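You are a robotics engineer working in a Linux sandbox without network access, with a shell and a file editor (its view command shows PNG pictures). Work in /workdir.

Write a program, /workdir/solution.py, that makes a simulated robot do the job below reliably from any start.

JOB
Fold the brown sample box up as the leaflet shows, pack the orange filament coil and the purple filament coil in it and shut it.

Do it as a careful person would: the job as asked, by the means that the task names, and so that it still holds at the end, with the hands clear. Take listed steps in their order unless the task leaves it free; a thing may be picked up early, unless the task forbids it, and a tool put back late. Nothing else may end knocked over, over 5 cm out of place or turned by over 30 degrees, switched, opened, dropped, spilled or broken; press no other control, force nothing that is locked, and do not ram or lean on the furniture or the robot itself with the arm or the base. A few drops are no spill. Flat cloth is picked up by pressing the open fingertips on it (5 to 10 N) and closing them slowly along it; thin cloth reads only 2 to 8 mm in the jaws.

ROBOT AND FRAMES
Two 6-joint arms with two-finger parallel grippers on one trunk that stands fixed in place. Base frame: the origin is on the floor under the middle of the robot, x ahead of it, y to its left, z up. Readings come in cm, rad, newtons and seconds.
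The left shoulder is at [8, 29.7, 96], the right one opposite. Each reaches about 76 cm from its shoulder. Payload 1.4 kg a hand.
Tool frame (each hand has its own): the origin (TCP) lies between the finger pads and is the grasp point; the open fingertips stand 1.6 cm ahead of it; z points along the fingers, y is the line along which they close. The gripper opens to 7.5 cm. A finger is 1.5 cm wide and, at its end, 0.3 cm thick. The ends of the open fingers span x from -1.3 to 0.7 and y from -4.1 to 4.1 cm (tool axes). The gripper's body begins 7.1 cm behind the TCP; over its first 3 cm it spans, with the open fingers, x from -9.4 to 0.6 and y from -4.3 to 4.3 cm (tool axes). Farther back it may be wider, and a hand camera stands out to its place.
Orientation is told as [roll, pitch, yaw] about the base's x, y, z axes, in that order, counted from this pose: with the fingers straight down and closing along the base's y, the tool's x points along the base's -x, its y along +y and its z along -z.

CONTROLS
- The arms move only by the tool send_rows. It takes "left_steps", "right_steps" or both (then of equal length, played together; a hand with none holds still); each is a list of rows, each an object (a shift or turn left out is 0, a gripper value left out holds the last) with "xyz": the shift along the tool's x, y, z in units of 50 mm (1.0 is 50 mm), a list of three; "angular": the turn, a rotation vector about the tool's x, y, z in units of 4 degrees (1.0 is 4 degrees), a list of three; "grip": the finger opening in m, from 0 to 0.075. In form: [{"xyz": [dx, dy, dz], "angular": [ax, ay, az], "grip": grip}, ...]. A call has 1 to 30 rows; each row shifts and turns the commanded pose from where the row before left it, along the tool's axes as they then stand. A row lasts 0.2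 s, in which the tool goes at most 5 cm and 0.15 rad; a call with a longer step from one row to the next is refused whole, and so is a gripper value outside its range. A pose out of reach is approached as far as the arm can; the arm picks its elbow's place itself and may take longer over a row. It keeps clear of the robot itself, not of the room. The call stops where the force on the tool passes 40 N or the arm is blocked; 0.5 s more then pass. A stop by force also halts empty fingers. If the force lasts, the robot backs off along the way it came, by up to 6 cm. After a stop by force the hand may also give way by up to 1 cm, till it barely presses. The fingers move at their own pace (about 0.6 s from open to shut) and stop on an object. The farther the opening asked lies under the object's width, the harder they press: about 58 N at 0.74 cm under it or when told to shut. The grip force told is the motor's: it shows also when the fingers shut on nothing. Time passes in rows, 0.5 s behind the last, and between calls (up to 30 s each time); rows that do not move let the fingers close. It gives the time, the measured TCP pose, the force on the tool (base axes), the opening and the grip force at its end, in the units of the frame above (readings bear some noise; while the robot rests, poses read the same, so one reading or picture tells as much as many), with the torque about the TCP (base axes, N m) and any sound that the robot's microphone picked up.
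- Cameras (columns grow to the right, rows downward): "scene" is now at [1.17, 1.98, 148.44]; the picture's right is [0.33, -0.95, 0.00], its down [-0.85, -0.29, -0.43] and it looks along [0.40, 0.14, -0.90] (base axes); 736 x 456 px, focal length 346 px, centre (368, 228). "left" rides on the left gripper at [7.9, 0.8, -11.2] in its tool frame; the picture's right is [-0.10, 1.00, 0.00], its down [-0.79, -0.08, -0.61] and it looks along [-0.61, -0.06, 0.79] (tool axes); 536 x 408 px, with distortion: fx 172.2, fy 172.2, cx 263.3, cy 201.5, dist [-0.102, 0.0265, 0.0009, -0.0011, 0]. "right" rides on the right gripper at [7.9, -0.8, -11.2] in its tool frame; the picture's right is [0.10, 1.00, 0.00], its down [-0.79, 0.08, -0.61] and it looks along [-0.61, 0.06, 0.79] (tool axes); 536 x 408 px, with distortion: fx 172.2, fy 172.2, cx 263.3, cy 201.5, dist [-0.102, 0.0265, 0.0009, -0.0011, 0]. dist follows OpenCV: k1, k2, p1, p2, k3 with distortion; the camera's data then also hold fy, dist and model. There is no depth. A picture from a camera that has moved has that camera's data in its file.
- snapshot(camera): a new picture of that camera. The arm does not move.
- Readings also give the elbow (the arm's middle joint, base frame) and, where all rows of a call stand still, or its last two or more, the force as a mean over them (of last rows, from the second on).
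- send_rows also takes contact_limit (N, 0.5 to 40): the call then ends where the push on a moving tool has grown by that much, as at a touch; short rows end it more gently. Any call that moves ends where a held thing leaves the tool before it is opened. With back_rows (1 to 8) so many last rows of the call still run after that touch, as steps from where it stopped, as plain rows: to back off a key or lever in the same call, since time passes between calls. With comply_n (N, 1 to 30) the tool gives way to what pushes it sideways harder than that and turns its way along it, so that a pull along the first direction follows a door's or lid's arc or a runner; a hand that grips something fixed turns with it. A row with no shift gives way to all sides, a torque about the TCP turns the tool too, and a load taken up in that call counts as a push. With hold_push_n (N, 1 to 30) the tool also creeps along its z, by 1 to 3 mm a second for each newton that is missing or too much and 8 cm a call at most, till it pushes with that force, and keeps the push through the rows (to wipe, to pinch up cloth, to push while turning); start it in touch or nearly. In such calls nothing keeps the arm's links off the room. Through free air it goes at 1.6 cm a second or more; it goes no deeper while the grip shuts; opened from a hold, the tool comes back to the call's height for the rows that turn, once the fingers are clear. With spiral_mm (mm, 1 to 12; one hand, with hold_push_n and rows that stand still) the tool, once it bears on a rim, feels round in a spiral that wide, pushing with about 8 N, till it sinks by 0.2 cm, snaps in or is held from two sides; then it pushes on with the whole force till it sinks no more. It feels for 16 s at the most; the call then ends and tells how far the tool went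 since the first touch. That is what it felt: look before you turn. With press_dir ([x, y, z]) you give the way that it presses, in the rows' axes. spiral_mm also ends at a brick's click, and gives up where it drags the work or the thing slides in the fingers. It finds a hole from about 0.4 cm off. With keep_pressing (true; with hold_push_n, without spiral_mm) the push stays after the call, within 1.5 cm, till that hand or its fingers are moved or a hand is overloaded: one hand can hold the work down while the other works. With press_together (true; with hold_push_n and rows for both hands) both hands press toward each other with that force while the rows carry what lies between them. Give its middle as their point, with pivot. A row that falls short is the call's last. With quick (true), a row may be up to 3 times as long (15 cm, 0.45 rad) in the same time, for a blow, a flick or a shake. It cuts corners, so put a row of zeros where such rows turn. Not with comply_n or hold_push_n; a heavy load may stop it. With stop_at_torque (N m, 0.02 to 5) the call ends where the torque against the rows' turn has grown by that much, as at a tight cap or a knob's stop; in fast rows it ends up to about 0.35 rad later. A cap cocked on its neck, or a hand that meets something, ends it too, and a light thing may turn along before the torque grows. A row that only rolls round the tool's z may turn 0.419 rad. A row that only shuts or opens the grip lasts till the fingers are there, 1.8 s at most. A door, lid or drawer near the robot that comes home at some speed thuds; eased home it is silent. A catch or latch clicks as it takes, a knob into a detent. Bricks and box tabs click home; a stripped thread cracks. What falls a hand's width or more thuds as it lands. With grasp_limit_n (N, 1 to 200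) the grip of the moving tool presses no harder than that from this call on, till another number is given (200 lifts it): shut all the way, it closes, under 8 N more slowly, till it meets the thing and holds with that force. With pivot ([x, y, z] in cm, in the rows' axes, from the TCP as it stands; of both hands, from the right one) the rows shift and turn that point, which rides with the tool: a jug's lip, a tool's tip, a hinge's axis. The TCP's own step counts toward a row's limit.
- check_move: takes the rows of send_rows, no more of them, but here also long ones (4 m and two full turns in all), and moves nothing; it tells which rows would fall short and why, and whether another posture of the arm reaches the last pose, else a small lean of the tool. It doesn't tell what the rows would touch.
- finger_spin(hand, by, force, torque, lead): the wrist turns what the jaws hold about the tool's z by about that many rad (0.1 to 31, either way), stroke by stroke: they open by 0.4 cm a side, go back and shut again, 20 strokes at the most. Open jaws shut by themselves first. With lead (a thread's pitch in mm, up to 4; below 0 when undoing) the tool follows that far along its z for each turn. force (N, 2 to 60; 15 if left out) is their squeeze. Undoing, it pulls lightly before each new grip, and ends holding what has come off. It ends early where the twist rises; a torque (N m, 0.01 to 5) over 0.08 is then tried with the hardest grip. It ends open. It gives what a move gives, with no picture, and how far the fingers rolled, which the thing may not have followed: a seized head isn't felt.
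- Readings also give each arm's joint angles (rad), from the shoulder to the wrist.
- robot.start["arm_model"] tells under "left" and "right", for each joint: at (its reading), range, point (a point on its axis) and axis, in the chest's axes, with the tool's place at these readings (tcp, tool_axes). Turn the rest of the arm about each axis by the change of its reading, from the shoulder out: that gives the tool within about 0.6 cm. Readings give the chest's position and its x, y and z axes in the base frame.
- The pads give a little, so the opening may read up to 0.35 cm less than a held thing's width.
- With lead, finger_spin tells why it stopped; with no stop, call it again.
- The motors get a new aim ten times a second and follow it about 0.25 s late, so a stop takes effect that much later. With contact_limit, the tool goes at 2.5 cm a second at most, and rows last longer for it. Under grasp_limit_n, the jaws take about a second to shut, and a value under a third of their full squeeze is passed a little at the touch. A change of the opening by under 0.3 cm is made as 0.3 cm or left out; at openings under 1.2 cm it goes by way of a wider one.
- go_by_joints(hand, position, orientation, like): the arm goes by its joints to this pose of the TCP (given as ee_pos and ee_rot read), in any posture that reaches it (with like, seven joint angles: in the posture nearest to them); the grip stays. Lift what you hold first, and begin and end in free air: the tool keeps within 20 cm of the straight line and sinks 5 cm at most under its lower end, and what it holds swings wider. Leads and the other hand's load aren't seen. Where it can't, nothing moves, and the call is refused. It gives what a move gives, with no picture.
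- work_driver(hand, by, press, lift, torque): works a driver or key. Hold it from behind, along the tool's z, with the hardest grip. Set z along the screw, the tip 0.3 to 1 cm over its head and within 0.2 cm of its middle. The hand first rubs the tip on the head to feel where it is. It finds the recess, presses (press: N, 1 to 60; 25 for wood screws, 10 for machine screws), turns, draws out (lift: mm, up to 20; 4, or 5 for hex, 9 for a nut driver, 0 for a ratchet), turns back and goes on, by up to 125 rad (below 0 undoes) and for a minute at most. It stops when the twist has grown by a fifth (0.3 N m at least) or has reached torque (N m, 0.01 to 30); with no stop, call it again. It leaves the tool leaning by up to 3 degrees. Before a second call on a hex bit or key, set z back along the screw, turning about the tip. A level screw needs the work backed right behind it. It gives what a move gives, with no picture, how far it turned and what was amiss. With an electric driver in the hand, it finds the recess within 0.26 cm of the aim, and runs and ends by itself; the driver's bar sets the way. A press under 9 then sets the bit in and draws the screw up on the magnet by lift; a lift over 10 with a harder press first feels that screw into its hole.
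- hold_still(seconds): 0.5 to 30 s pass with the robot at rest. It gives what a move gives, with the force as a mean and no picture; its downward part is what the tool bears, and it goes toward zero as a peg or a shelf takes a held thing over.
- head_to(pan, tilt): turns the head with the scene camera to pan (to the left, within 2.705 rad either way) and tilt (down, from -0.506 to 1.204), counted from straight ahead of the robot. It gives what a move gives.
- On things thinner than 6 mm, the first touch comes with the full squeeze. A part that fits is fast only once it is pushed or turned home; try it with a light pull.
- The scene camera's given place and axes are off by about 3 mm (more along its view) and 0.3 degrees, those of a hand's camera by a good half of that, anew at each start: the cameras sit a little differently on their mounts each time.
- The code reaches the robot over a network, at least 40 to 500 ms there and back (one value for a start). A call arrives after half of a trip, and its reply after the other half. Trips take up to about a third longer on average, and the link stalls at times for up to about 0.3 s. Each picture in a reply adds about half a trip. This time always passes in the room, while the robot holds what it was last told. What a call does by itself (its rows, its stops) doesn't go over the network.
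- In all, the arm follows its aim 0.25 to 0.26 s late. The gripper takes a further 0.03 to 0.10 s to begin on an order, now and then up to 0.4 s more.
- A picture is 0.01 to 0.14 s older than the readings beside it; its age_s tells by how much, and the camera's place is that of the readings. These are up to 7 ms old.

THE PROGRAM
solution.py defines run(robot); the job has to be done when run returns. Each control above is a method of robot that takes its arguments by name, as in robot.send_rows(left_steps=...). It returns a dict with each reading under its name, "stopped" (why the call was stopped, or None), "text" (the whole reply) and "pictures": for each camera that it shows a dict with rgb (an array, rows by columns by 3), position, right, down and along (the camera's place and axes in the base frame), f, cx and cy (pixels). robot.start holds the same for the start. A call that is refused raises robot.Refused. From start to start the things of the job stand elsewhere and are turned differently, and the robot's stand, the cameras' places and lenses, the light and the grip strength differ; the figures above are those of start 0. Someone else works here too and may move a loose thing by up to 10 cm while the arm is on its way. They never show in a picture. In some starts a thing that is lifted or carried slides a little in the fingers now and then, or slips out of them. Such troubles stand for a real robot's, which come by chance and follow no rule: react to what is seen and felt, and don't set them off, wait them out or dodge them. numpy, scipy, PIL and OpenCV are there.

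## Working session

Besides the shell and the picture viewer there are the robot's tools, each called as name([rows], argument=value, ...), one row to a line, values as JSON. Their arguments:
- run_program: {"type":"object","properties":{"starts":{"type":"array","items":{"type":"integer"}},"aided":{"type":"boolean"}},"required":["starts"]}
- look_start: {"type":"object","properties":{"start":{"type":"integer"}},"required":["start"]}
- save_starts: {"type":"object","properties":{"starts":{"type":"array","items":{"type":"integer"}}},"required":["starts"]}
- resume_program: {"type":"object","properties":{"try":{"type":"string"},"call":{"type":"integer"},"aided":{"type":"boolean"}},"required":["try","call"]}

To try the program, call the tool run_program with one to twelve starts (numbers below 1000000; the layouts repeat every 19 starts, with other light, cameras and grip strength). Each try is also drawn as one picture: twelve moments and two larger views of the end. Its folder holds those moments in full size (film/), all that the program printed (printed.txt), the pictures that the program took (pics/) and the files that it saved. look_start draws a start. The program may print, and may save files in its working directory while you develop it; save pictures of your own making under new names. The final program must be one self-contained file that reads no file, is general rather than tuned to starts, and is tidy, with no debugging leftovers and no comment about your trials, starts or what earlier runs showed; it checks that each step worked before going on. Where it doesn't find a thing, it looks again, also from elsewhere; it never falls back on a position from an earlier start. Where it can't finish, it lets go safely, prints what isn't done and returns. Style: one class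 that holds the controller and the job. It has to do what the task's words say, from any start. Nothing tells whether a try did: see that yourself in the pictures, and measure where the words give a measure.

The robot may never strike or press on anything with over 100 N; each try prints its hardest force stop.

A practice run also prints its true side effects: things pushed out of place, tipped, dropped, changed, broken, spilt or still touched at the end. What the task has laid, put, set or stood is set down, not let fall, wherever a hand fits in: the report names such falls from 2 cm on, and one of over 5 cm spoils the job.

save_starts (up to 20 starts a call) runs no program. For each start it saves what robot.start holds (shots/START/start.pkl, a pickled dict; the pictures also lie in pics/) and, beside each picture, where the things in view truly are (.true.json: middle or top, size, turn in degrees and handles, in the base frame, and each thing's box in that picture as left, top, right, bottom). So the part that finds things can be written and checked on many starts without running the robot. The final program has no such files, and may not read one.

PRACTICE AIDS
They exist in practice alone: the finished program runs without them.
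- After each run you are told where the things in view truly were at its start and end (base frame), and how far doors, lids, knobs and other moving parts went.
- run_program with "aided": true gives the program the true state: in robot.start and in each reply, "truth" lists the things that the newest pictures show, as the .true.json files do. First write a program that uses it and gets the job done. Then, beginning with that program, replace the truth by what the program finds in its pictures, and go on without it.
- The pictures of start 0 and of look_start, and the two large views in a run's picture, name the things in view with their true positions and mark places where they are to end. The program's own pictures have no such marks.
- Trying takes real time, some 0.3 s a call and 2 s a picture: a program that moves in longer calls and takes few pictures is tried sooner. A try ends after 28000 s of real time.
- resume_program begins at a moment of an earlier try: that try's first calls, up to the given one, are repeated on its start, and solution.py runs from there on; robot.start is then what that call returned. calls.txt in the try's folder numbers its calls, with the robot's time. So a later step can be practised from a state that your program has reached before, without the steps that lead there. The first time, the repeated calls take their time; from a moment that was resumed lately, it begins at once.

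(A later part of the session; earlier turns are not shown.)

View /workdir/m.png

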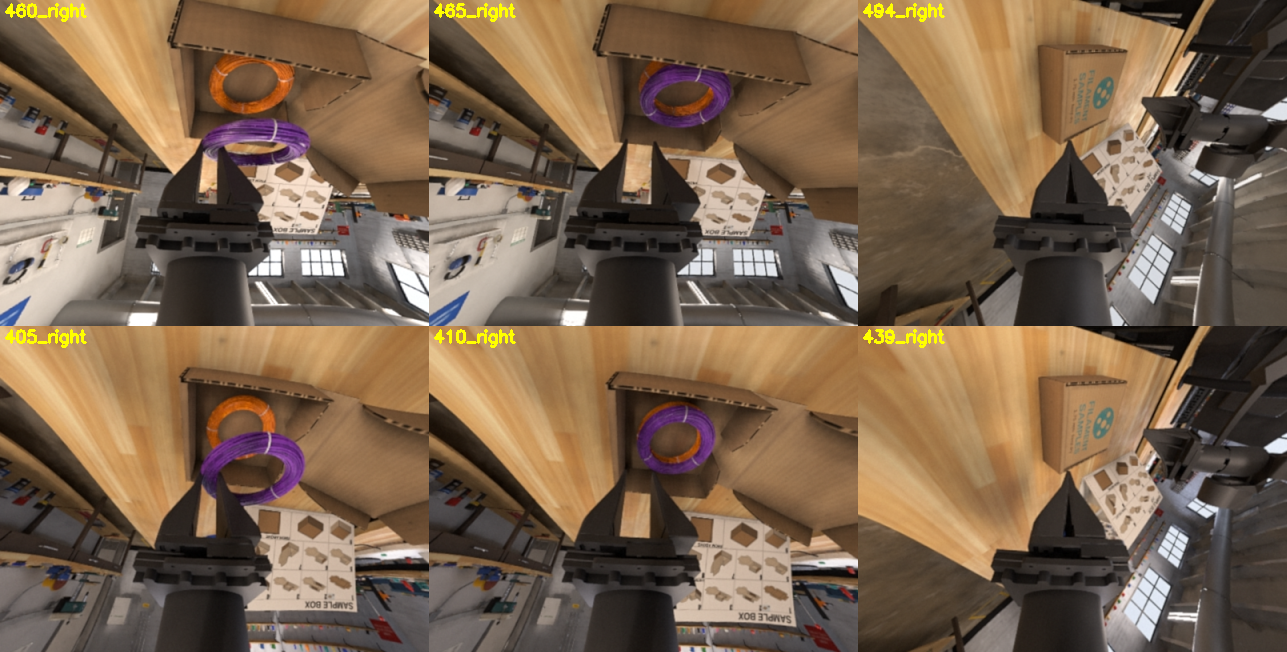

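run_program(starts=[1102,1103,1104,1105,1106,1107,1108,1121,1122,1124,1125,1127])

```text
start 1102: the program ran to its end; ended at 849 s after 391 calls; force stops 1, the hardest at 40 N; side effects: none; picture: runs/081_start1102/film.png
truly, at the start (base frame, cm): brown sample box middle [36.8, 16.1, 74.1], turned -25.0 degrees; orange filament coil middle [33.5, -9.5, 75.0], turned 175.0 degrees; brown sample box inside top [36.8, 16.3, 74.3], turned -25.0 degrees; purple filament coil middle [61.1, -3.7, 74.8], turned 91.0 degrees; brown sample box left side middle [27.2, 20.5, 74.2], turned to -0.0 degrees (shut 90.0, open 0.0); brown sample box left front ear middle [22.7, 10.7, 74.2], turned to 0.0 degrees (shut 90.0, open 0.0); brown sample box front wall middle [32.1, 6.0, 74.2], turned to -0.0 degrees (shut 90.0, open 0.0); brown sample box wall top middle [30.8, 3.1, 74.2], turned to -0.0 degrees (shut 90.0, open 0.0); brown sample box left back ear middle [31.7, 30.3, 74.2], turned to 0.0 degrees (shut 90.0, open 0.0); brown sample box inner wall middle [29.5, 0.2, 74.1], turned to -0.0 degrees (shut 90.0, open 0.0); brown sample box back wall middle [41.4, 26.2, 74.1], turned to 0.0 degrees (shut 90.0, open 0.0); brown sample box right side middle [46.4, 11.7, 74.1], turned to 0.0 degrees (shut 90.0, open 0.0); brown sample box right front ear middle [41.9, 1.9, 74.1], turned to -0.0 degrees (shut 90.0, open 0.0); brown sample box right back ear middle [50.8, 21.5, 74.2], turned to 0.0 degrees (shut 90.0, open 0.0); brown sample box left lid wing middle [37.3, 40.0, 74.1], turned to 0.0 degrees (shut 90.0, open 0.0); brown sample box lid middle [45.8, 35.8, 74.1], turned to 0.0 degrees (shut 90.0, open 0.0)
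truly, at the end (base frame, cm): brown sample box middle [37.6, 6.0, 74.1], turned 0.0 degrees; orange filament coil middle [37.9, 6.2, 75.1], turned 134.0 degrees; brown sample box inside top [37.6, 6.2, 74.3], turned 0.0 degrees; purple filament coil middle [37.1, 6.7, 76.8], turned 66.0 degrees; brown sample box left back ear middle [32.9, 13.7, 77.0], turned to 94.2 degrees (shut 90.0, open 0.0); brown sample box back wall middle [37.6, 14.3, 77.1], turned to 88.4 degrees (shut 90.0, open 0.0); brown sample box right back ear middle [42.3, 13.6, 77.0], turned to 94.4 degrees (shut 90.0, open 0.0); brown sample box wall top middle [37.5, -1.8, 80.0], turned to 86.2 degrees (shut 90.0, open 0.0); brown sample box front wall middle [37.5, -2.1, 77.1], turned to 89.5 degrees (shut 90.0, open 0.0); brown sample box left lid wing middle [30.4, 6.5, 77.4], turned to 91.8 degrees (shut 90.0, open 0.0); brown sample box inner wall middle [37.5, -1.4, 77.1], turned to 93.1 degrees (shut 90.0, open 0.0); brown sample box lid middle [37.6, 6.7, 79.6], turned to 93.9 degrees (shut 90.0, open 0.0); brown sample box left side middle [29.9, 6.1, 77.1], turned to 90.2 degrees (shut 90.0, open 0.0); brown sample box lid flap middle [37.5, -1.0, 76.9], turned to 86.0 degrees (shut 90.0, open 0.0)
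truly, parts that move: brown sample box left side turns from 90 (shut) to 0 (open) degrees: -0 at the start, -0 to 144.3 on the way, 90.2 at the end; brown sample box left front ear turns from 90 (shut) to 0 (open) degrees: 0 at the start, -21.4 to 150 on the way, 89.6 at the end; brown sample box front wall turns from 90 (shut) to 0 (open) degrees: -0 at the start, -3 to 92.2 on the way, 89.5 at the end; brown sample box wall top turns from 90 (shut) to 0 (open) degrees: -0 at the start, -0.6 to 90.9 on the way, 86.2 at the end; brown sample box left back ear turns from 90 (shut) to 0 (open) degrees: 0 at the start, -21.4 to 172 on the way, 94.2 at the end; brown sample box inner wall turns from 90 (shut) to 0 (open) degrees: -0 at the start, -0 to 123.8 on the way, 93.1 at the end; brown sample box back wall turns from 90 (shut) to 0 (open) degrees: 0 at the start, -1.3 to 90.7 on the way, 88.4 at the end; brown sample box right side turns from 90 (shut) to 0 (open) degrees: 0 at the start, 0 to 140.9 on the way, 90.2 at the end

start 1103: the program ran to its end; ended at 759 s after 373 calls; force stops 2, the hardest at 40 N; side effects: none; picture: runs/081_start1103/film.png
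truly, at the start (base frame, cm): brown sample box middle [35.8, 12.9, 74.1], turned 29.0 degrees; orange filament coil middle [28.7, -25.7, 74.8], turned 85.0 degrees; brown sample box inside top [35.7, 13.0, 74.3], turned 29.0 degrees; purple filament coil middle [45.7, -22.1, 74.8], turned 159.0 degrees; brown sample box left side middle [26.6, 7.7, 74.1], turned to -0.0 degrees (shut 90.0, open 0.0); brown sample box left front ear middle [31.9, -1.7, 74.1], turned to -0.0 degrees (shut 90.0, open 0.0); brown sample box left back ear middle [21.3, 17.1, 74.1], turned to 0.0 degrees (shut 90.0, open 0.0); brown sample box front wall middle [41.2, 3.2, 74.1], turned to -0.0 degrees (shut 90.0, open 0.0); brown sample box wall top middle [42.8, 0.4, 74.1], turned to -0.0 degrees (shut 90.0, open 0.0); brown sample box back wall middle [30.4, 22.5, 74.1], turned to -0.0 degrees (shut 90.0, open 0.0); brown sample box inner wall middle [44.4, -2.4, 74.1], turned to -0.0 degrees (shut 90.0, open 0.0); brown sample box right side middle [45.0, 18.0, 74.1], turned to -0.0 degrees (shut 90.0, open 0.0); brown sample box right front ear middle [50.3, 8.6, 74.1], turned to -0.0 degrees (shut 90.0, open 0.0); brown sample box left lid wing middle [16.8, 27.4, 74.1], turned to 0.0 degrees (shut 90.0, open 0.0); brown sample box right back ear middle [39.7, 27.4, 74.1], turned to 0.0 degrees (shut 90.0, open 0.0); brown sample box lid middle [25.2, 31.7, 74.1], turned to -0.0 degrees (shut 90.0, open 0.0)
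truly, at the end (base frame, cm): brown sample box middle [37.9, 6.3, 74.1], turned -1.0 degrees; orange filament coil middle [38.4, 6.5, 75.1], turned 67.0 degrees; brown sample box inside top [37.9, 6.5, 74.3], turned -1.0 degrees; purple filament coil middle [38.1, 6.8, 76.8], turned 140.0 degrees; brown sample box left back ear middle [33.3, 13.8, 77.0], turned to 97.2 degrees (shut 90.0, open 0.0); brown sample box back wall middle [38.1, 14.5, 77.1], turned to 88.7 degrees (shut 90.0, open 0.0); brown sample box right back ear middle [42.8, 13.7, 77.1], turned to 95.6 degrees (shut 90.0, open 0.0); brown sample box wall top middle [37.8, -1.6, 80.0], turned to 86.2 degrees (shut 90.0, open 0.0); brown sample box front wall middle [37.8, -1.9, 77.1], turned to 89.5 degrees (shut 90.0, open 0.0); brown sample box left lid wing middle [30.9, 6.8, 77.4], turned to 94.6 degrees (shut 90.0, open 0.0); brown sample box lid middle [37.9, 6.9, 79.6], turned to 93.6 degrees (shut 90.0, open 0.0); brown sample box left side middle [30.3, 6.4, 77.1], turned to 90.1 degrees (shut 90.0, open 0.0); brown sample box inner wall middle [37.8, -1.2, 77.1], turned to 93.1 degrees (shut 90.0, open 0.0); brown sample box lid flap middle [37.8, -0.8, 76.9], turned to 86.4 degrees (shut 90.0, open 0.0)
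truly, parts that move: brown sample box left side turns from 90 (shut) to 0 (open) degrees: -0 at the start, -0 to 142.7 on the way, 90.1 at the end; brown sample box left front ear turns from 90 (shut) to 0 (open) degrees: -0 at the start, -16.9 to 150.3 on the way, 89.6 at the end; brown sample box left back ear turns from 90 (shut) to 0 (open) degrees: 0 at the start, -16.9 to 172 on the way, 97.2 at the end; brown sample box front wall turns from 90 (shut) to 0 (open) degrees: -0 at the start, -2.4 to 90.7 on the way, 89.5 at the end; brown sample box wall top turns from 90 (shut) to 0 (open) degrees: -0 at the start, -0.4 to 90.3 on the way, 86.2 at the end; brown sample box back wall turns from 90 (shut) to 0 (open) degrees: -0 at the start, -1.2 to 90.7 on the way, 88.7 at the end; brown sample box inner wall turns from 90 (shut) to 0 (open) degrees: -0 at the start, -0 to 125.4 on the way, 93.1 at the end; brown sample box right side turns from 90 (shut) to 0 (open) degrees: -0 at the start, -0 to 139.8 on the way, 89.8 at the end

start 1104: the program ran to its end; ended at 843 s after 379 calls; force stops 0; side effects: none; picture: runs/081_start1104/film.png
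truly, at the start (base frame, cm): brown sample box middle [43.1, 3.7, 74.1], turned -8.0 degrees; orange filament coil middle [42.2, -23.3, 74.8], turned -42.0 degrees; brown sample box inside top [43.1, 3.9, 74.3], turned -8.0 degrees; purple filament coil middle [64.9, -17.3, 74.8], turned 81.0 degrees; brown sample box inner wall middle [40.7, -13.6, 74.1], turned to -0.0 degrees (shut 90.0, open 0.0); brown sample box wall top middle [41.1, -10.5, 74.1], turned to -0.0 degrees (shut 90.0, open 0.0); brown sample box front wall middle [41.6, -7.3, 74.1], turned to -0.0 degrees (shut 90.0, open 0.0); brown sample box left front ear middle [31.2, -5.5, 74.1], turned to -0.0 degrees (shut 90.0, open 0.0); brown sample box right front ear middle [52.1, -8.4, 74.1], turned to -0.0 degrees (shut 90.0, open 0.0); brown sample box lid flap middle [47.5, 35.1, 74.1], turned to 0.0 degrees (shut 90.0, open 0.0); brown sample box left lid wing middle [36.8, 26.8, 74.1], turned to 0.0 degrees (shut 90.0, open 0.0); brown sample box left side middle [32.7, 5.2, 74.1], turned to -0.0 degrees (shut 90.0, open 0.0); third computer middle [26.5, 76.0, 82.6], turned 150.0 degrees; brown sample box lid middle [46.1, 25.1, 74.1], turned to 0.0 degrees (shut 90.0, open 0.0); brown sample box right side middle [53.6, 2.2, 74.1], turned to -0.0 degrees (shut 90.0, open 0.0); brown sample box right lid wing middle [55.5, 24.2, 74.1], turned to 0.0 degrees (shut 90.0, open 0.0)
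truly, at the end (base frame, cm): brown sample box middle [38.5, 6.3, 74.1], turned 1.0 degrees; orange filament coil middle [38.1, 6.7, 75.1], turned -52.0 degrees; brown sample box inside top [38.5, 6.5, 74.3], turned 1.0 degrees; purple filament coil middle [38.1, 6.7, 76.8], turned 75.0 degrees; third computer middle [26.5, 76.0, 82.6], turned 150.0 degrees; brown sample box left back ear middle [33.7, 13.6, 77.0], turned to 98.5 degrees (shut 90.0, open 0.0); brown sample box back wall middle [38.4, 14.5, 77.1], turned to 88.8 degrees (shut 90.0, open 0.0); brown sample box right back ear middle [43.1, 13.8, 77.1], turned to 97.1 degrees (shut 90.0, open 0.0); brown sample box wall top middle [38.6, -1.6, 80.0], turned to 87.5 degrees (shut 90.0, open 0.0); brown sample box left lid wing middle [31.4, 6.6, 77.4], turned to 92.6 degrees (shut 90.0, open 0.0); brown sample box lid middle [38.5, 6.9, 79.6], turned to 93.4 degrees (shut 90.0, open 0.0); brown sample box left side middle [30.8, 6.2, 77.1], turned to 90.2 degrees (shut 90.0, open 0.0); brown sample box front wall middle [38.6, -1.9, 77.1], turned to 89.5 degrees (shut 90.0, open 0.0); brown sample box inner wall middle [38.6, -1.2, 77.1], turned to 91.8 degrees (shut 90.0, open 0.0); brown sample box lid flap middle [38.6, -0.8, 76.9], turned to 86.6 degrees (shut 90.0, open 0.0)
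truly, parts that move: brown sample box inner wall turns from 90 (shut) to 0 (open) degrees: -0 at the start, -0 to 127.5 on the way, 91.8 at the end; brown sample box wall top turns from 90 (shut) to 0 (open) degrees: -0 at the start, -1.2 to 91.6 on the way, 87.5 at the end; brown sample box front wall turns from 90 (shut) to 0 (open) degrees: -0 at the start, -2.1 to 90.5 on the way, 89.5 at the end; brown sample box left front ear turns from 90 (shut) to 0 (open) degrees: -0 at the start, -18.9 to 150.8 on the way, 89.6 at the end; brown sample box right front ear turns from 90 (shut) to 0 (open) degrees: -0 at the start, -10.2 to 149 on the way, 89.6 at the end; brown sample box lid flap turns from 90 (shut) to 0 (open) degrees: 0 at the start, 0 to 128.5 on the way, 86.6 at the end; brown sample box left lid wing turns from 90 (shut) to 0 (open) degrees: 0 at the start, 0 to 162 on the way, 92.6 at the end; brown sample box left side turns from 90 (shut) to 0 (open) degrees: -0 at the start, -0 to 143.4 on the way, 90.2 at the end

start 1105: the program ran to its end; ended at 801 s after 391 calls; force stops 0; side effects: none; picture: runs/081_start1105/film.png
truly, at the start (base frame, cm): brown sample box middle [31.2, 1.0, 74.1], turned 3.0 degrees; orange filament coil middle [29.8, -21.8, 75.0], turned -67.0 degrees; brown sample box inside top [31.2, 1.2, 74.3], turned 3.0 degrees; purple filament coil middle [60.8, -15.3, 74.8], turned 58.0 degrees; brown sample box inner wall middle [32.2, -16.5, 74.1], turned to 0.0 degrees (shut 90.0, open 0.0); brown sample box back wall middle [30.5, 12.1, 74.1], turned to 0.0 degrees (shut 90.0, open 0.0); brown sample box wall top middle [32.0, -13.3, 74.1], turned to -0.0 degrees (shut 90.0, open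 0.0); brown sample box left back ear middle [20.0, 11.1, 74.1], turned to 0.0 degrees (shut 90.0, open 0.0); brown sample box left side middle [20.6, 0.4, 74.1], turned to -0.0 degrees (shut 90.0, open 0.0); brown sample box front wall middle [31.8, -10.0, 74.1], turned to -0.0 degrees (shut 90.0, open 0.0); brown sample box left front ear middle [21.3, -10.3, 74.1], turned to -0.0 degrees (shut 90.0, open 0.0); brown sample box right back ear middle [41.1, 12.4, 74.1], turned to 0.0 degrees (shut 90.0, open 0.0); brown sample box right side middle [41.7, 1.7, 74.1], turned to -0.0 degrees (shut 90.0, open 0.0); brown sample box lid middle [29.9, 22.6, 74.1], turned to 0.0 degrees (shut 90.0, open 0.0); brown sample box left lid wing middle [20.4, 22.4, 74.1], turned to 0.0 degrees (shut 90.0, open 0.0); brown sample box right front ear middle [42.3, -9.1, 74.2], turned to -0.0 degrees (shut 90.0, open 0.0)
truly, at the end (base frame, cm): brown sample box middle [38.3, 5.7, 74.1], turned 0.0 degrees; orange filament coil middle [38.4, 6.0, 75.1], turned -91.0 degrees; brown sample box inside top [38.3, 5.8, 74.3], turned 0.0 degrees; purple filament coil middle [38.5, 5.9, 76.8], turned 43.0 degrees; third computer middle [16.5, 76.0, 82.6], turned 150.0 degrees; brown sample box left back ear middle [33.5, 13.1, 77.1], turned to 97.0 degrees (shut 90.0, open 0.0); brown sample box back wall middle [38.3, 13.9, 77.1], turned to 88.7 degrees (shut 90.0, open 0.0); brown sample box right back ear middle [43.0, 13.2, 77.1], turned to 96.0 degrees (shut 90.0, open 0.0); brown sample box wall top middle [38.3, -2.2, 80.0], turned to 88.4 degrees (shut 90.0, open 0.0); brown sample box front wall middle [38.3, -2.5, 77.1], turned to 89.5 degrees (shut 90.0, open 0.0); brown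 sample box left lid wing middle [31.3, 6.0, 77.4], turned to 94.7 degrees (shut 90.0, open 0.0); brown sample box lid middle [38.3, 6.3, 79.7], turned to 93.4 degrees (shut 90.0, open 0.0); brown sample box inner wall middle [38.3, -1.8, 77.1], turned to 90.9 degrees (shut 90.0, open 0.0); brown sample box left side middle [30.6, 5.6, 77.1], turned to 89.9 degrees (shut 90.0, open 0.0); leaflet middle [65.8, 27.7, 87.3], turned -79.0 degrees; brown sample box lid flap middle [38.3, -1.4, 76.9], turned to 86.5 degrees (shut 90.0, open 0.0)
truly, parts that move: brown sample box inner wall turns from 90 (shut) to 0 (open) degrees: 0 at the start, 0 to 125.6 on the way, 90.9 at the end; brown sample box back wall turns from 90 (shut) to 0 (open) degrees: 0 at the start, -1.3 to 90.7 on the way, 88.7 at the end; brown sample box wall top turns from 90 (shut) to 0 (open) degrees: -0 at the start, -1.2 to 92.7 on the way, 88.4 at the end; brown sample box left back ear turns from 90 (shut) to 0 (open) degrees: 0 at the start, -20 to 172 on the way, 97 at the end; brown sample box left side turns from 90 (shut) to 0 (open) degrees: -0 at the start, -0 to 143.8 on the way, 89.9 at the end; brown sample box front wall turns from 90 (shut) to 0 (open) degrees: -0 at the start, -3.7 to 90.5 on the way, 89.5 at the end; brown sample box left front ear turns from 90 (shut) to 0 (open) degrees: -0 at the start, -20.1 to 150.2 on the way, 89.6 at the end; brown sample box right back ear turns from 90 (shut) to 0 (open) degrees: 0 at the start, -11.3 to 172 on the way, 96 at the end

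start 1106: the program ran to its end; ended at 845 s after 408 calls; force stops 3, the hardest at 40 N; side effects: none; picture: runs/081_start1106/film.png
truly, at the start (base frame, cm): brown sample box middle [32.1, 28.1, 74.2], turned 2.0 degrees; orange filament coil middle [31.8, 0.7, 74.8], turned -17.0 degrees; brown sample box inside top [32.1, 28.3, 74.3], turned 2.0 degrees; purple filament coil middle [57.7, 0.9, 74.8], turned 177.0 degrees; brown sample box left side middle [21.5, 27.7, 74.2], turned to -0.0 degrees (shut 90.0, open 0.0); brown sample box front wall middle [32.5, 17.1, 74.2], turned to 0.0 degrees (shut 90.0, open 0.0); brown sample box left front ear middle [22.0, 16.9, 74.2], turned to 0.0 degrees (shut 90.0, open 0.0); brown sample box back wall middle [31.6, 39.2, 74.2], turned to -0.1 degrees (shut 90.0, open 0.0); brown sample box wall top middle [32.7, 13.8, 74.2], turned to -0.0 degrees (shut 90.0, open 0.0); brown sample box right side middle [42.6, 28.6, 74.2], turned to -0.0 degrees (shut 90.0, open 0.0); brown sample box left back ear middle [21.1, 38.4, 74.2], turned to -0.0 degrees (shut 90.0, open 0.0); brown sample box inner wall middle [32.8, 10.7, 74.2], turned to -0.0 degrees (shut 90.0, open 0.0); brown sample box right front ear middle [43.1, 17.9, 74.2], turned to 0.0 degrees (shut 90.0, open 0.0); brown sample box right back ear middle [42.1, 39.4, 74.2], turned to -0.0 degrees (shut 90.0, open 0.0); brown sample box lid middle [31.1, 49.8, 74.2], turned to 0.0 degrees (shut 90.0, open 0.0); brown sample box left lid wing middle [21.7, 49.7, 74.2], turned to -0.0 degrees (shut 90.0, open 0.0)
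truly, at the end (base frame, cm): brown sample box middle [37.8, 6.4, 74.1], turned 0.0 degrees; orange filament coil middle [37.8, 6.5, 75.1], turned -77.0 degrees; brown sample box inside top [37.8, 6.6, 74.3], turned 0.0 degrees; purple filament coil middle [37.6, 6.8, 76.8], turned 144.0 degrees; leaflet middle [61.6, 41.8, 87.3], turned -84.0 degrees; brown sample box left back ear middle [33.1, 14.1, 77.1], turned to 94.0 degrees (shut 90.0, open 0.0); brown sample box back wall middle [37.9, 14.6, 77.1], turned to 88.4 degrees (shut 90.0, open 0.0); brown sample box right back ear middle [42.6, 14.0, 77.0], turned to 94.3 degrees (shut 90.0, open 0.0); brown sample box wall top middle [37.8, -1.4, 80.0], turned to 88.0 degrees (shut 90.0, open 0.0); brown sample box left lid wing middle [30.8, 6.9, 77.4], turned to 95.0 degrees (shut 90.0, open 0.0); brown sample box front wall middle [37.8, -1.8, 77.1], turned to 89.5 degrees (shut 90.0, open 0.0); brown sample box lid middle [37.8, 7.1, 79.6], turned to 93.9 degrees (shut 90.0, open 0.0); brown sample box left side middle [30.2, 6.5, 77.1], turned to 89.8 degrees (shut 90.0, open 0.0); brown sample box inner wall middle [37.8, -1.1, 77.1], turned to 91.3 degrees (shut 90.0, open 0.0); brown sample box lid flap middle [37.8, -0.6, 76.9], turned to 86.0 degrees (shut 90.0, open 0.0)
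truly, parts that move: brown sample box left side turns from 90 (shut) to 0 (open) degrees: -0 at the start, -0 to 142.9 on the way, 89.8 at the end; brown sample box front wall turns from 90 (shut) to 0 (open) degrees: 0 at the start, -1.8 to 92.6 on the way, 89.5 at the end; brown sample box left front ear turns from 90 (shut) to 0 (open) degrees: 0 at the start, -17.6 to 150.6 on the way, 89.6 at the end; brown sample box back wall turns from 90 (shut) to 0 (open) degrees: -0.1 at the start, -1.4 to 90.8 on the way, 88.4 at the end; brown sample box wall top turns from 90 (shut) to 0 (open) degrees: -0 at the start, -0.6 to 91.5 on the way, 88 at the end; brown sample box right side turns from 90 (shut) to 0 (open) degrees: -0 at the start, -0 to 139.5 on the way, 90.1 at the end; brown sample box left back ear turns from 90 (shut) to 0 (open) degrees: -0 at the start, -17.5 to 172 on the way, 94 at the end; brown sample box inner wall turns from 90 (shut) to 0 (open) degrees: -0 at the start, -0 to 123.4 on the way, 91.3 at the end

start 1107: the program ran to its end; ended at 881 s after 383 calls; force stops 2, the hardest at 40 N; side effects: none; picture: runs/081_start1107/film.png
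truly, at the start (base frame, cm): brown sample box middle [43.0, 7.9, 74.1], turned -25.0 degrees; orange filament coil middle [40.3, -22.4, 74.8], turned 124.0 degrees; brown sample box inside top [43.1, 8.0, 74.3], turned -25.0 degrees; purple filament coil middle [61.5, -19.5, 74.8], turned -11.0 degrees; brown sample box left side middle [33.5, 12.4, 74.1], turned to -0.0 degrees (shut 90.0, open 0.0); brown sample box left front ear middle [28.9, 2.7, 74.1], turned to -0.0 degrees (shut 90.0, open 0.0); brown sample box front wall middle [38.2, -2.1, 74.1], turned to -0.0 degrees (shut 90.0, open 0.0); brown sample box wall top middle [36.9, -5.1, 74.1], turned to -0.0 degrees (shut 90.0, open 0.0); brown sample box inner wall middle [35.5, -7.9, 74.1], turned to -0.0 degrees (shut 90.0, open 0.0); brown sample box left back ear middle [38.1, 22.1, 74.1], turned to 0.0 degrees (shut 90.0, open 0.0); brown sample box back wall middle [47.8, 17.9, 74.1], turned to -0.0 degrees (shut 90.0, open 0.0); brown sample box right side middle [52.5, 3.3, 74.1], turned to -0.0 degrees (shut 90.0, open 0.0); brown sample box right front ear middle [47.9, -6.4, 74.1], turned to -0.0 degrees (shut 90.0, open 0.0); brown sample box right back ear middle [57.2, 13.1, 74.1], turned to 0.0 degrees (shut 90.0, open 0.0); brown sample box left lid wing middle [43.9, 31.8, 74.1], turned to 0.0 degrees (shut 90.0, open 0.0); brown sample box lid middle [52.3, 27.4, 74.1], turned to 0.0 degrees (shut 90.0, open 0.0)
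truly, at the end (base frame, cm): brown sample box middle [38.7, 5.5, 74.1], turned 1.0 degrees; orange filament coil middle [38.5, 5.5, 75.1], turned 106.0 degrees; brown sample box inside top [38.7, 5.6, 74.3], turned 1.0 degrees; purple filament coil middle [38.1, 6.1, 76.8], turned -17.0 degrees; third computer middle [26.5, 76.0, 82.6], turned 150.0 degrees; brown sample box left back ear middle [33.8, 12.8, 77.1], turned to 99.4 degrees (shut 90.0, open 0.0); brown sample box back wall middle [38.6, 13.7, 77.1], turned to 89.0 degrees (shut 90.0, open 0.0); brown sample box right back ear middle [43.3, 12.8, 77.0], turned to 99.8 degrees (shut 90.0, open 0.0); brown sample box wall top middle [38.7, -2.4, 80.0], turned to 85.4 degrees (shut 90.0, open 0.0); brown sample box front wall middle [38.7, -2.7, 77.1], turned to 89.5 degrees (shut 90.0, open 0.0); brown sample box inner wall middle [38.7, -2.0, 77.1], turned to 93.9 degrees (shut 90.0, open 0.0); brown sample box lid flap middle [38.7, -1.6, 76.9], turned to 86.8 degrees (shut 90.0, open 0.0); brown sample box left lid wing middle [31.8, 5.8, 77.4], turned to 97.5 degrees (shut 90.0, open 0.0); brown sample box lid middle [38.7, 6.1, 79.7], turned to 93.3 degrees (shut 90.0, open 0.0); brown sample box left side middle [31.0, 5.4, 77.1], turned to 90.0 degrees (shut 90.0, open 0.0)
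truly, parts that move: brown sample box left side turns from 90 (shut) to 0 (open) degrees: -0 at the start, -0 to 142.5 on the way, 90 at the end; brown sample box left front ear turns from 90 (shut) to 0 (open) degrees: -0 at the start, -16.7 to 151.2 on the way, 89.6 at the end; brown sample box front wall turns from 90 (shut) to 0 (open) degrees: -0 at the start, -0.7 to 90.5 on the way, 89.5 at the end; brown sample box wall top turns from 90 (shut) to 0 (open) degrees: -0 at the start, -0.6 to 89.1 on the way, 85.4 at the end; brown sample box inner wall turns from 90 (shut) to 0 (open) degrees: -0 at the start, -0 to 125.3 on the way, 93.9 at the end; brown sample box left back ear turns from 90 (shut) to 0 (open) degrees: 0 at the start, -16.7 to 172 on the way, 99.4 at the end; brown sample box back wall turns from 90 (shut) to 0 (open) degrees: -0 at the start, -1.2 to 90.8 on the way, 89 at the end; brown sample box right side turns from 90 (shut) to 0 (open) degrees: -0 at the start, -0 to 139.7 on the way, 90.2 at the end

start 1108: the program ran to its end; ended at 1007 s after 447 calls; force stops 2, the hardest at 42 N; side effects: none; picture: runs/081_start1108/film.png
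truly, at the start (base frame, cm): brown sample box middle [25.8, 12.2, 74.2], turned -11.0 degrees; orange filament coil middle [27.4, -16.3, 74.8], turned 105.0 degrees; brown sample box inside top [25.8, 12.4, 74.3], turned -11.0 degrees; purple filament coil middle [48.5, -13.2, 74.8], turned -168.0 degrees; brown sample box right side middle [36.2, 10.2, 74.2], turned to -0.0 degrees (shut 90.0, open 0.0); brown sample box back wall middle [27.9, 23.1, 74.2], turned to -0.1 degrees (shut 90.0, open 0.0); brown sample box right back ear middle [38.2, 20.7, 74.2], turned to -0.0 degrees (shut 90.0, open 0.0); brown sample box right front ear middle [34.1, -0.4, 74.2], turned to 0.0 degrees (shut 90.0, open 0.0); brown sample box front wall middle [23.7, 1.3, 74.2], turned to 0.0 degrees (shut 90.0, open 0.0); brown sample box left side middle [15.4, 14.3, 74.2], turned to -0.0 degrees (shut 90.0, open 0.0); brown sample box wall top middle [23.0, -1.8, 74.2], turned to -0.0 degrees (shut 90.0, open 0.0); brown sample box left back ear middle [17.5, 24.8, 74.2], turned to -0.0 degrees (shut 90.0, open 0.0); brown sample box inner wall middle [22.4, -5.0, 74.2], turned to -0.0 degrees (shut 90.0, open 0.0); brown sample box left front ear middle [13.4, 3.7, 74.1], turned to 0.0 degrees (shut 90.0, open 0.0); brown sample box lid middle [30.0, 33.4, 74.2], turned to 0.0 degrees (shut 90.0, open 0.0); brown sample box right lid wing middle [39.3, 31.9, 74.2], turned to -0.0 degrees (shut 90.0, open 0.0)
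truly, at the end (base frame, cm): brown sample box middle [37.9, 5.4, 74.1], turned 1.0 degrees; orange filament coil middle [38.3, 5.5, 75.1], turned 67.0 degrees; brown sample box inside top [37.9, 5.6, 74.3], turned 1.0 degrees; purple filament coil middle [37.6, 6.1, 76.8], turned 162.0 degrees; brown sample box left back ear middle [33.1, 12.8, 77.0], turned to 97.3 degrees (shut 90.0, open 0.0); brown sample box back wall middle [37.8, 13.6, 77.1], turned to 88.7 degrees (shut 90.0, open 0.0); third computer middle [11.5, 81.0, 82.6], turned 150.0 degrees; brown sample box right back ear middle [42.5, 13.0, 77.1], turned to 95.4 degrees (shut 90.0, open 0.0); leaflet middle [61.8, 27.0, 87.3], turned -81.0 degrees; brown sample box wall top middle [38.0, -2.5, 80.0], turned to 88.2 degrees (shut 90.0, open 0.0); brown sample box front wall middle [38.0, -2.8, 77.1], turned to 89.5 degrees (shut 90.0, open 0.0); brown sample box inner wall middle [38.0, -2.1, 77.1], turned to 91.1 degrees (shut 90.0, open 0.0); brown sample box lid flap middle [38.0, -1.7, 76.9], turned to 86.4 degrees (shut 90.0, open 0.0); brown sample box left lid wing middle [31.0, 5.7, 77.4], turned to 96.7 degrees (shut 90.0, open 0.0); brown sample box lid middle [37.9, 6.0, 79.6], turned to 93.6 degrees (shut 90.0, open 0.0); brown sample box left side middle [30.3, 5.3, 77.1], turned to 90.2 degrees (shut 90.0, open 0.0)
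truly, parts that move: brown sample box right side turns from 90 (shut) to 0 (open) degrees: -0 at the start, -0 to 141.2 on the way, 89.8 at the end; brown sample box back wall turns from 90 (shut) to 0 (open) degrees: -0.1 at the start, -1.3 to 90.7 on the way, 88.7 at the end; brown sample box right back ear turns from 90 (shut) to 0 (open) degrees: -0 at the start, -13.1 to 172.1 on the way, 95.4 at the end; brown sample box right front ear turns from 90 (shut) to 0 (open) degrees: 0 at the start, -13.1 to 149 on the way, 89.6 at the end; brown sample box front wall turns from 90 (shut) to 0 (open) degrees: 0 at the start, -2.1 to 90.5 on the way, 89.5 at the end; brown sample box left side turns from 90 (shut) to 0 (open) degrees: -0 at the start, -0 to 144.4 on the way, 90.2 at the end; brown sample box wall top turns from 90 (shut) to 0 (open) degrees: -0 at the start, -0.7 to 92.9 on the way, 88.2 at the end; brown sample box left back ear turns from 90 (shut) to 0 (open) degrees: -0 at the start, -21.8 to 172 on the way, 97.3 at the end

start 1121: the program ran to its end; ended at 865 s after 435 calls; force stops 0; side effects: none; picture: runs/081_start1121/film.png
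truly, at the start (base frame, cm): brown sample box middle [36.8, 16.1, 74.1], turned -25.0 degrees; orange filament coil middle [33.5, -9.5, 75.0], turned 175.0 degrees; brown sample box inside top [36.8, 16.3, 74.3], turned -25.0 degrees; purple filament coil middle [61.1, -3.7, 74.8], turned 91.0 degrees; brown sample box left side middle [27.2, 20.5, 74.2], turned to -0.0 degrees (shut 90.0, open 0.0); brown sample box left front ear middle [22.7, 10.7, 74.2], turned to 0.0 degrees (shut 90.0, open 0.0); brown sample box front wall middle [32.1, 6.0, 74.2], turned to -0.0 degrees (shut 90.0, open 0.0); brown sample box wall top middle [30.8, 3.1, 74.2], turned to -0.0 degrees (shut 90.0, open 0.0); brown sample box left back ear middle [31.7, 30.3, 74.2], turned to 0.0 degrees (shut 90.0, open 0.0); brown sample box inner wall middle [29.5, 0.2, 74.1], turned to -0.0 degrees (shut 90.0, open 0.0); brown sample box back wall middle [41.4, 26.2, 74.1], turned to 0.0 degrees (shut 90.0, open 0.0); brown sample box right side middle [46.4, 11.7, 74.1], turned to 0.0 degrees (shut 90.0, open 0.0); brown sample box right front ear middle [41.9, 1.9, 74.1], turned to -0.0 degrees (shut 90.0, open 0.0); brown sample box right back ear middle [50.8, 21.5, 74.2], turned to 0.0 degrees (shut 90.0, open 0.0); brown sample box left lid wing middle [37.3, 40.0, 74.1], turned to 0.0 degrees (shut 90.0, open 0.0); brown sample box lid middle [45.8, 35.8, 74.1], turned to 0.0 degrees (shut 90.0, open 0.0)
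truly, at the end (base frame, cm): brown sample box middle [38.3, 5.9, 74.1], turned 1.0 degrees; orange filament coil middle [38.5, 6.1, 75.1], turned 139.0 degrees; brown sample box inside top [38.3, 6.1, 74.3], turned 1.0 degrees; purple filament coil middle [37.8, 6.7, 76.8], turned 72.0 degrees; brown sample box left back ear middle [33.4, 13.3, 77.1], turned to 96.9 degrees (shut 90.0, open 0.0); brown sample box back wall middle [38.1, 14.2, 77.1], turned to 88.7 degrees (shut 90.0, open 0.0); brown sample box right back ear middle [42.9, 13.6, 77.1], turned to 94.6 degrees (shut 90.0, open 0.0); brown sample box wall top middle [38.4, -1.9, 80.0], turned to 87.9 degrees (shut 90.0, open 0.0); brown sample box left lid wing middle [31.4, 6.2, 77.4], turned to 99.2 degrees (shut 90.0, open 0.0); brown sample box front wall middle [38.4, -2.3, 77.1], turned to 89.5 degrees (shut 90.0, open 0.0); brown sample box lid middle [38.2, 6.6, 79.7], turned to 93.5 degrees (shut 90.0, open 0.0); brown sample box left side middle [30.6, 5.8, 77.1], turned to 89.9 degrees (shut 90.0, open 0.0); brown sample box inner wall middle [38.4, -1.5, 77.1], turned to 91.4 degrees (shut 90.0, open 0.0); brown sample box lid flap middle [38.4, -1.1, 76.9], turned to 86.4 degrees (shut 90.0, open 0.0)
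truly, parts that move: brown sample box left side turns from 90 (shut) to 0 (open) degrees: -0 at the start, -0 to 145.3 on the way, 89.9 at the end; brown sample box left front ear turns from 90 (shut) to 0 (open) degrees: 0 at the start, -23.9 to 149.6 on the way, 89.6 at the end; brown sample box front wall turns from 90 (shut) to 0 (open) degrees: -0 at the start, -2.1 to 93.1 on the way, 89.5 at the end; brown sample box wall top turns from 90 (shut) to 0 (open) degrees: -0 at the start, -1.3 to 90.6 on the way, 87.9 at the end; brown sample box left back ear turns from 90 (shut) to 0 (open) degrees: 0 at the start, -23.9 to 172 on the way, 96.9 at the end; brown sample box inner wall turns from 90 (shut) to 0 (open) degrees: -0 at the start, -0 to 124.7 on the way, 91.4 at the end; brown sample box back wall turns from 90 (shut) to 0 (open) degrees: 0 at the start, -1.2 to 90.6 on the way, 88.7 at the end; brown sample box right side turns from 90 (shut) to 0 (open) degrees: 0 at the start, 0 to 141.4 on the way, 89.8 at the end

start 1122: the program ran to its end; ended at 773 s after 377 calls; force stops 0; side effects: none; picture: runs/081_start1122/film.png
truly, at the start (base frame, cm): brown sample box middle [35.8, 12.9, 74.1], turned 29.0 degrees; orange filament coil middle [28.7, -25.7, 74.8], turned 85.0 degrees; brown sample box inside top [35.7, 13.0, 74.3], turned 29.0 degrees; purple filament coil middle [45.7, -22.1, 74.8], turned 159.0 degrees; brown sample box right lid wing middle [33.3, 36.6, 74.1], turned to 0.0 degrees (shut 90.0, open 0.0); brown sample box lid flap middle [20.3, 40.5, 74.1], turned to 0.0 degrees (shut 90.0, open 0.0); brown sample box lid middle [25.2, 31.7, 74.1], turned to -0.0 degrees (shut 90.0, open 0.0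); brown sample box right back ear middle [39.7, 27.4, 74.1], turned to 0.0 degrees (shut 90.0, open 0.0); brown sample box left front ear middle [31.9, -1.7, 74.1], turned to -0.0 degrees (shut 90.0, open 0.0); brown sample box inner wall middle [44.4, -2.4, 74.1], turned to -0.0 degrees (shut 90.0, open 0.0); brown sample box back wall middle [30.4, 22.5, 74.1], turned to -0.0 degrees (shut 90.0, open 0.0); brown sample box wall top middle [42.8, 0.4, 74.1], turned to -0.0 degrees (shut 90.0, open 0.0); brown sample box left lid wing middle [16.8, 27.4, 74.1], turned to 0.0 degrees (shut 90.0, open 0.0); brown sample box front wall middle [41.2, 3.2, 74.1], turned to -0.0 degrees (shut 90.0, open 0.0); third computer middle [16.5, 76.0, 82.6], turned 150.0 degrees; brown sample box right side middle [45.0, 18.0, 74.1], turned to -0.0 degrees (shut 90.0, open 0.0)
truly, at the end (base frame, cm): brown sample box middle [38.3, 5.8, 74.1], turned 0.0 degrees; orange filament coil middle [38.5, 6.1, 75.1], turned 69.0 degrees; brown sample box inside top [38.3, 5.9, 74.3], turned 0.0 degrees; purple filament coil middle [38.3, 6.2, 76.8], turned 137.0 degrees; third computer middle [16.5, 76.0, 82.6], turned 150.0 degrees; brown sample box left back ear middle [33.6, 13.2, 77.1], turned to 97.9 degrees (shut 90.0, open 0.0); brown sample box back wall middle [38.3, 14.0, 77.1], turned to 88.8 degrees (shut 90.0, open 0.0); brown sample box right back ear middle [43.0, 13.1, 77.0], turned to 98.7 degrees (shut 90.0, open 0.0); brown sample box wall top middle [38.3, -2.1, 80.0], turned to 87.0 degrees (shut 90.0, open 0.0); brown sample box front wall middle [38.3, -2.4, 77.1], turned to 89.5 degrees (shut 90.0, open 0.0); brown sample box left lid wing middle [31.2, 6.1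, 77.4], turned to 91.0 degrees (shut 90.0, open 0.0); brown sample box inner wall middle [38.3, -1.7, 77.1], turned to 92.3 degrees (shut 90.0, open 0.0); brown sample box lid middle [38.3, 6.4, 79.7], turned to 93.4 degrees (shut 90.0, open 0.0); brown sample box left side middle [30.7, 5.7, 77.1], turned to 89.9 degrees (shut 90.0, open 0.0); brown sample box lid flap middle [38.3, -1.3, 76.9], turned to 86.6 degrees (shut 90.0, open 0.0)
truly, parts that move: brown sample box right lid wing turns from 90 (shut) to 0 (open) degrees: 0 at the start, 0 to 170.9 on the way, 97.3 at the end; brown sample box lid flap turns from 90 (shut) to 0 (open) degrees: 0 at the start, 0 to 125.5 on the way, 86.6 at the end; brown sample box lid turns from 90 (shut) to 0 (open) degrees: -0 at the start, -11.8 to 93.4 on the way, 93.4 at the end; brown sample box right back ear turns from 90 (shut) to 0 (open) degrees: 0 at the start, -11.9 to 172 on the way, 98.7 at the end; brown sample box left front ear turns from 90 (shut) to 0 (open) degrees: -0 at the start, -21.4 to 150 on the way, 89.6 at the end; brown sample box inner wall turns from 90 (shut) to 0 (open) degrees: -0 at the start, -0 to 125.6 on the way, 92.3 at the end; brown sample box back wall turns from 90 (shut) to 0 (open) degrees: -0 at the start, -1.3 to 90.7 on the way, 88.8 at the end; brown sample box wall top turns from 90 (shut) to 0 (open) degrees: -0 at the start, -0.5 to 90.6 on the way, 87 at the end

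start 1124: the program ran to its end; ended at 1001 s after 391 calls; force stops 1, the hardest at 40 N; side effects: none; picture: runs/081_start1124/film.png
truly, at the start (base frame, cm): brown sample box middle [31.2, 1.0, 74.1], turned 3.0 degrees; orange filament coil middle [29.8, -21.8, 75.0], turned -67.0 degrees; brown sample box inside top [31.2, 1.2, 74.3], turned 3.0 degrees; purple filament coil middle [60.8, -15.3, 74.8], turned 58.0 degrees; brown sample box back wall middle [30.5, 12.1, 74.1], turned to 0.0 degrees (shut 90.0, open 0.0); brown sample box right back ear middle [41.1, 12.4, 74.1], turned to 0.0 degrees (shut 90.0, open 0.0); brown sample box right side middle [41.7, 1.7, 74.1], turned to -0.0 degrees (shut 90.0, open 0.0); brown sample box left back ear middle [20.0, 11.1, 74.1], turned to 0.0 degrees (shut 90.0, open 0.0); brown sample box lid middle [29.9, 22.6, 74.1], turned to 0.0 degrees (shut 90.0, open 0.0); brown sample box left side middle [20.6, 0.4, 74.1], turned to -0.0 degrees (shut 90.0, open 0.0); brown sample box right lid wing middle [39.3, 23.5, 74.1], turned to 0.0 degrees (shut 90.0, open 0.0); brown sample box front wall middle [31.8, -10.0, 74.1], turned to -0.0 degrees (shut 90.0, open 0.0); brown sample box inner wall middle [32.2, -16.5, 74.1], turned to 0.0 degrees (shut 90.0, open 0.0); brown sample box left lid wing middle [20.4, 22.4, 74.1], turned to 0.0 degrees (shut 90.0, open 0.0); brown sample box right front ear middle [42.3, -9.1, 74.2], turned to -0.0 degrees (shut 90.0, open 0.0); brown sample box wall top middle [32.0, -13.3, 74.1], turned to -0.0 degrees (shut 90.0, open 0.0)
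truly, at the end (base frame, cm): brown sample box middle [38.5, 4.9, 74.1], turned 1.0 degrees; orange filament coil middle [38.4, 5.0, 75.1], turned -83.0 degrees; brown sample box inside top [38.5, 5.1, 74.3], turned 1.0 degrees; purple filament coil middle [38.7, 5.1, 76.8], turned 44.0 degrees; brown sample box left back ear middle [33.6, 12.1, 77.0], turned to 100.4 degrees (shut 90.0, open 0.0); brown sample box back wall middle [38.3, 13.1, 77.1], turned to 89.1 degrees (shut 90.0, open 0.0); brown sample box right back ear middle [43.1, 12.3, 77.0], turned to 100.4 degrees (shut 90.0, open 0.0); brown sample box wall top middle [38.7, -2.9, 80.0], turned to 87.6 degrees (shut 90.0, open 0.0); brown sample box front wall middle [38.7, -3.2, 77.1], turned to 89.5 degrees (shut 90.0, open 0.0); brown sample box inner wall middle [38.7, -2.5, 77.1], turned to 91.7 degrees (shut 90.0, open 0.0); brown sample box lid flap middle [38.7, -2.1, 76.9], turned to 86.9 degrees (shut 90.0, open 0.0); brown sample box left lid wing middle [31.6, 5.1, 77.4], turned to 97.6 degrees (shut 90.0, open 0.0); leaflet middle [65.8, 27.7, 87.3], turned -79.0 degrees; brown sample box lid middle [38.5, 5.5, 79.7], turned to 93.2 degrees (shut 90.0, open 0.0); brown sample box left side middle [30.9, 4.8, 77.1], turned to 90.0 degrees (shut 90.0, open 0.0)
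truly, parts that move: brown sample box back wall turns from 90 (shut) to 0 (open) degrees: 0 at the start, -1.3 to 90.8 on the way, 89.1 at the end; brown sample box right back ear turns from 90 (shut) to 0 (open) degrees: 0 at the start, -11 to 172 on the way, 100.4 at the end; brown sample box right side turns from 90 (shut) to 0 (open) degrees: -0 at the start, -0 to 140.2 on the way, 90.1 at the end; brown sample box left back ear turns from 90 (shut) to 0 (open) degrees: 0 at the start, -21.5 to 172 on the way, 100.4 at the end; brown sample box lid turns from 90 (shut) to 0 (open) degrees: 0 at the start, -7.5 to 93.2 on the way, 93.2 at the end; brown sample box left side turns from 90 (shut) to 0 (open) degrees: -0 at the start, -0 to 144.4 on the way, 90 at the end; brown sample box right lid wing turns from 90 (shut) to 0 (open) degrees: 0 at the start, 0 to 172 on the way, 99.6 at the end; brown sample box front wall turns from 90 (shut) to 0 (open) degrees: -0 at the start, -2.1 to 90.5 on the way, 89.5 at the end

start 1125: the program ran to its end; ended at 1005 s after 385 calls; force stops 1, the hardest at 40 N; side effects: none; picture: runs/081_start1125/film.png
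truly, at the start (base frame, cm): brown sample box middle [32.1, 28.1, 74.2], turned 2.0 degrees; orange filament coil middle [31.8, 0.7, 74.8], turned -17.0 degrees; brown sample box inside top [32.1, 28.3, 74.3], turned 2.0 degrees; purple filament coil middle [57.7, 0.9, 74.8], turned 177.0 degrees; brown sample box left side middle [21.5, 27.7, 74.2], turned to -0.0 degrees (shut 90.0, open 0.0); brown sample box front wall middle [32.5, 17.1, 74.2], turned to 0.0 degrees (shut 90.0, open 0.0); brown sample box back wall middle [31.6, 39.2, 74.2], turned to -0.1 degrees (shut 90.0, open 0.0); brown sample box left front ear middle [22.0, 16.9, 74.2], turned to 0.0 degrees (shut 90.0, open 0.0); brown sample box left back ear middle [21.1, 38.4, 74.2], turned to -0.0 degrees (shut 90.0, open 0.0); brown sample box right side middle [42.6, 28.6, 74.2], turned to -0.0 degrees (shut 90.0, open 0.0); brown sample box wall top middle [32.7, 13.8, 74.2], turned to -0.0 degrees (shut 90.0, open 0.0); brown sample box inner wall middle [32.8, 10.7, 74.2], turned to -0.0 degrees (shut 90.0, open 0.0); brown sample box right front ear middle [43.1, 17.9, 74.2], turned to 0.0 degrees (shut 90.0, open 0.0); brown sample box right back ear middle [42.1, 39.4, 74.2], turned to -0.0 degrees (shut 90.0, open 0.0); brown sample box lid middle [31.1, 49.8, 74.2], turned to 0.0 degrees (shut 90.0, open 0.0); brown sample box left lid wing middle [21.7, 49.7, 74.2], turned to -0.0 degrees (shut 90.0, open 0.0)
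truly, at the end (base frame, cm): brown sample box middle [37.7, 5.8, 74.1], turned 0.0 degrees; orange filament coil middle [37.9, 5.9, 75.1], turned -68.0 degrees; brown sample box inside top [37.7, 6.0, 74.3], turned 0.0 degrees; purple filament coil middle [37.6, 6.1, 76.8], turned 147.0 degrees; leaflet middle [61.6, 41.8, 87.3], turned -84.0 degrees; brown sample box left back ear middle [33.0, 13.2, 77.0], turned to 98.6 degrees (shut 90.0, open 0.0); brown sample box back wall middle [37.8, 14.0, 77.1], turned to 88.8 degrees (shut 90.0, open 0.0); brown sample box right back ear middle [42.5, 13.2, 77.1], turned to 98.1 degrees (shut 90.0, open 0.0); brown sample box wall top middle [37.7, -2.1, 80.0], turned to 86.4 degrees (shut 90.0, open 0.0); brown sample box front wall middle [37.7, -2.4, 77.1], turned to 89.5 degrees (shut 90.0, open 0.0); brown sample box inner wall middle [37.7, -1.7, 77.1], turned to 92.9 degrees (shut 90.0, open 0.0); brown sample box left lid wing middle [30.8, 6.2, 77.4], turned to 96.9 degrees (shut 90.0, open 0.0); brown sample box lid flap middle [37.7, -1.3, 76.9], turned to 86.6 degrees (shut 90.0, open 0.0); brown sample box lid middle [37.7, 6.4, 79.7], turned to 93.4 degrees (shut 90.0, open 0.0); brown sample box left side middle [30.1, 5.8, 77.1], turned to 90.1 degrees (shut 90.0, open 0.0)
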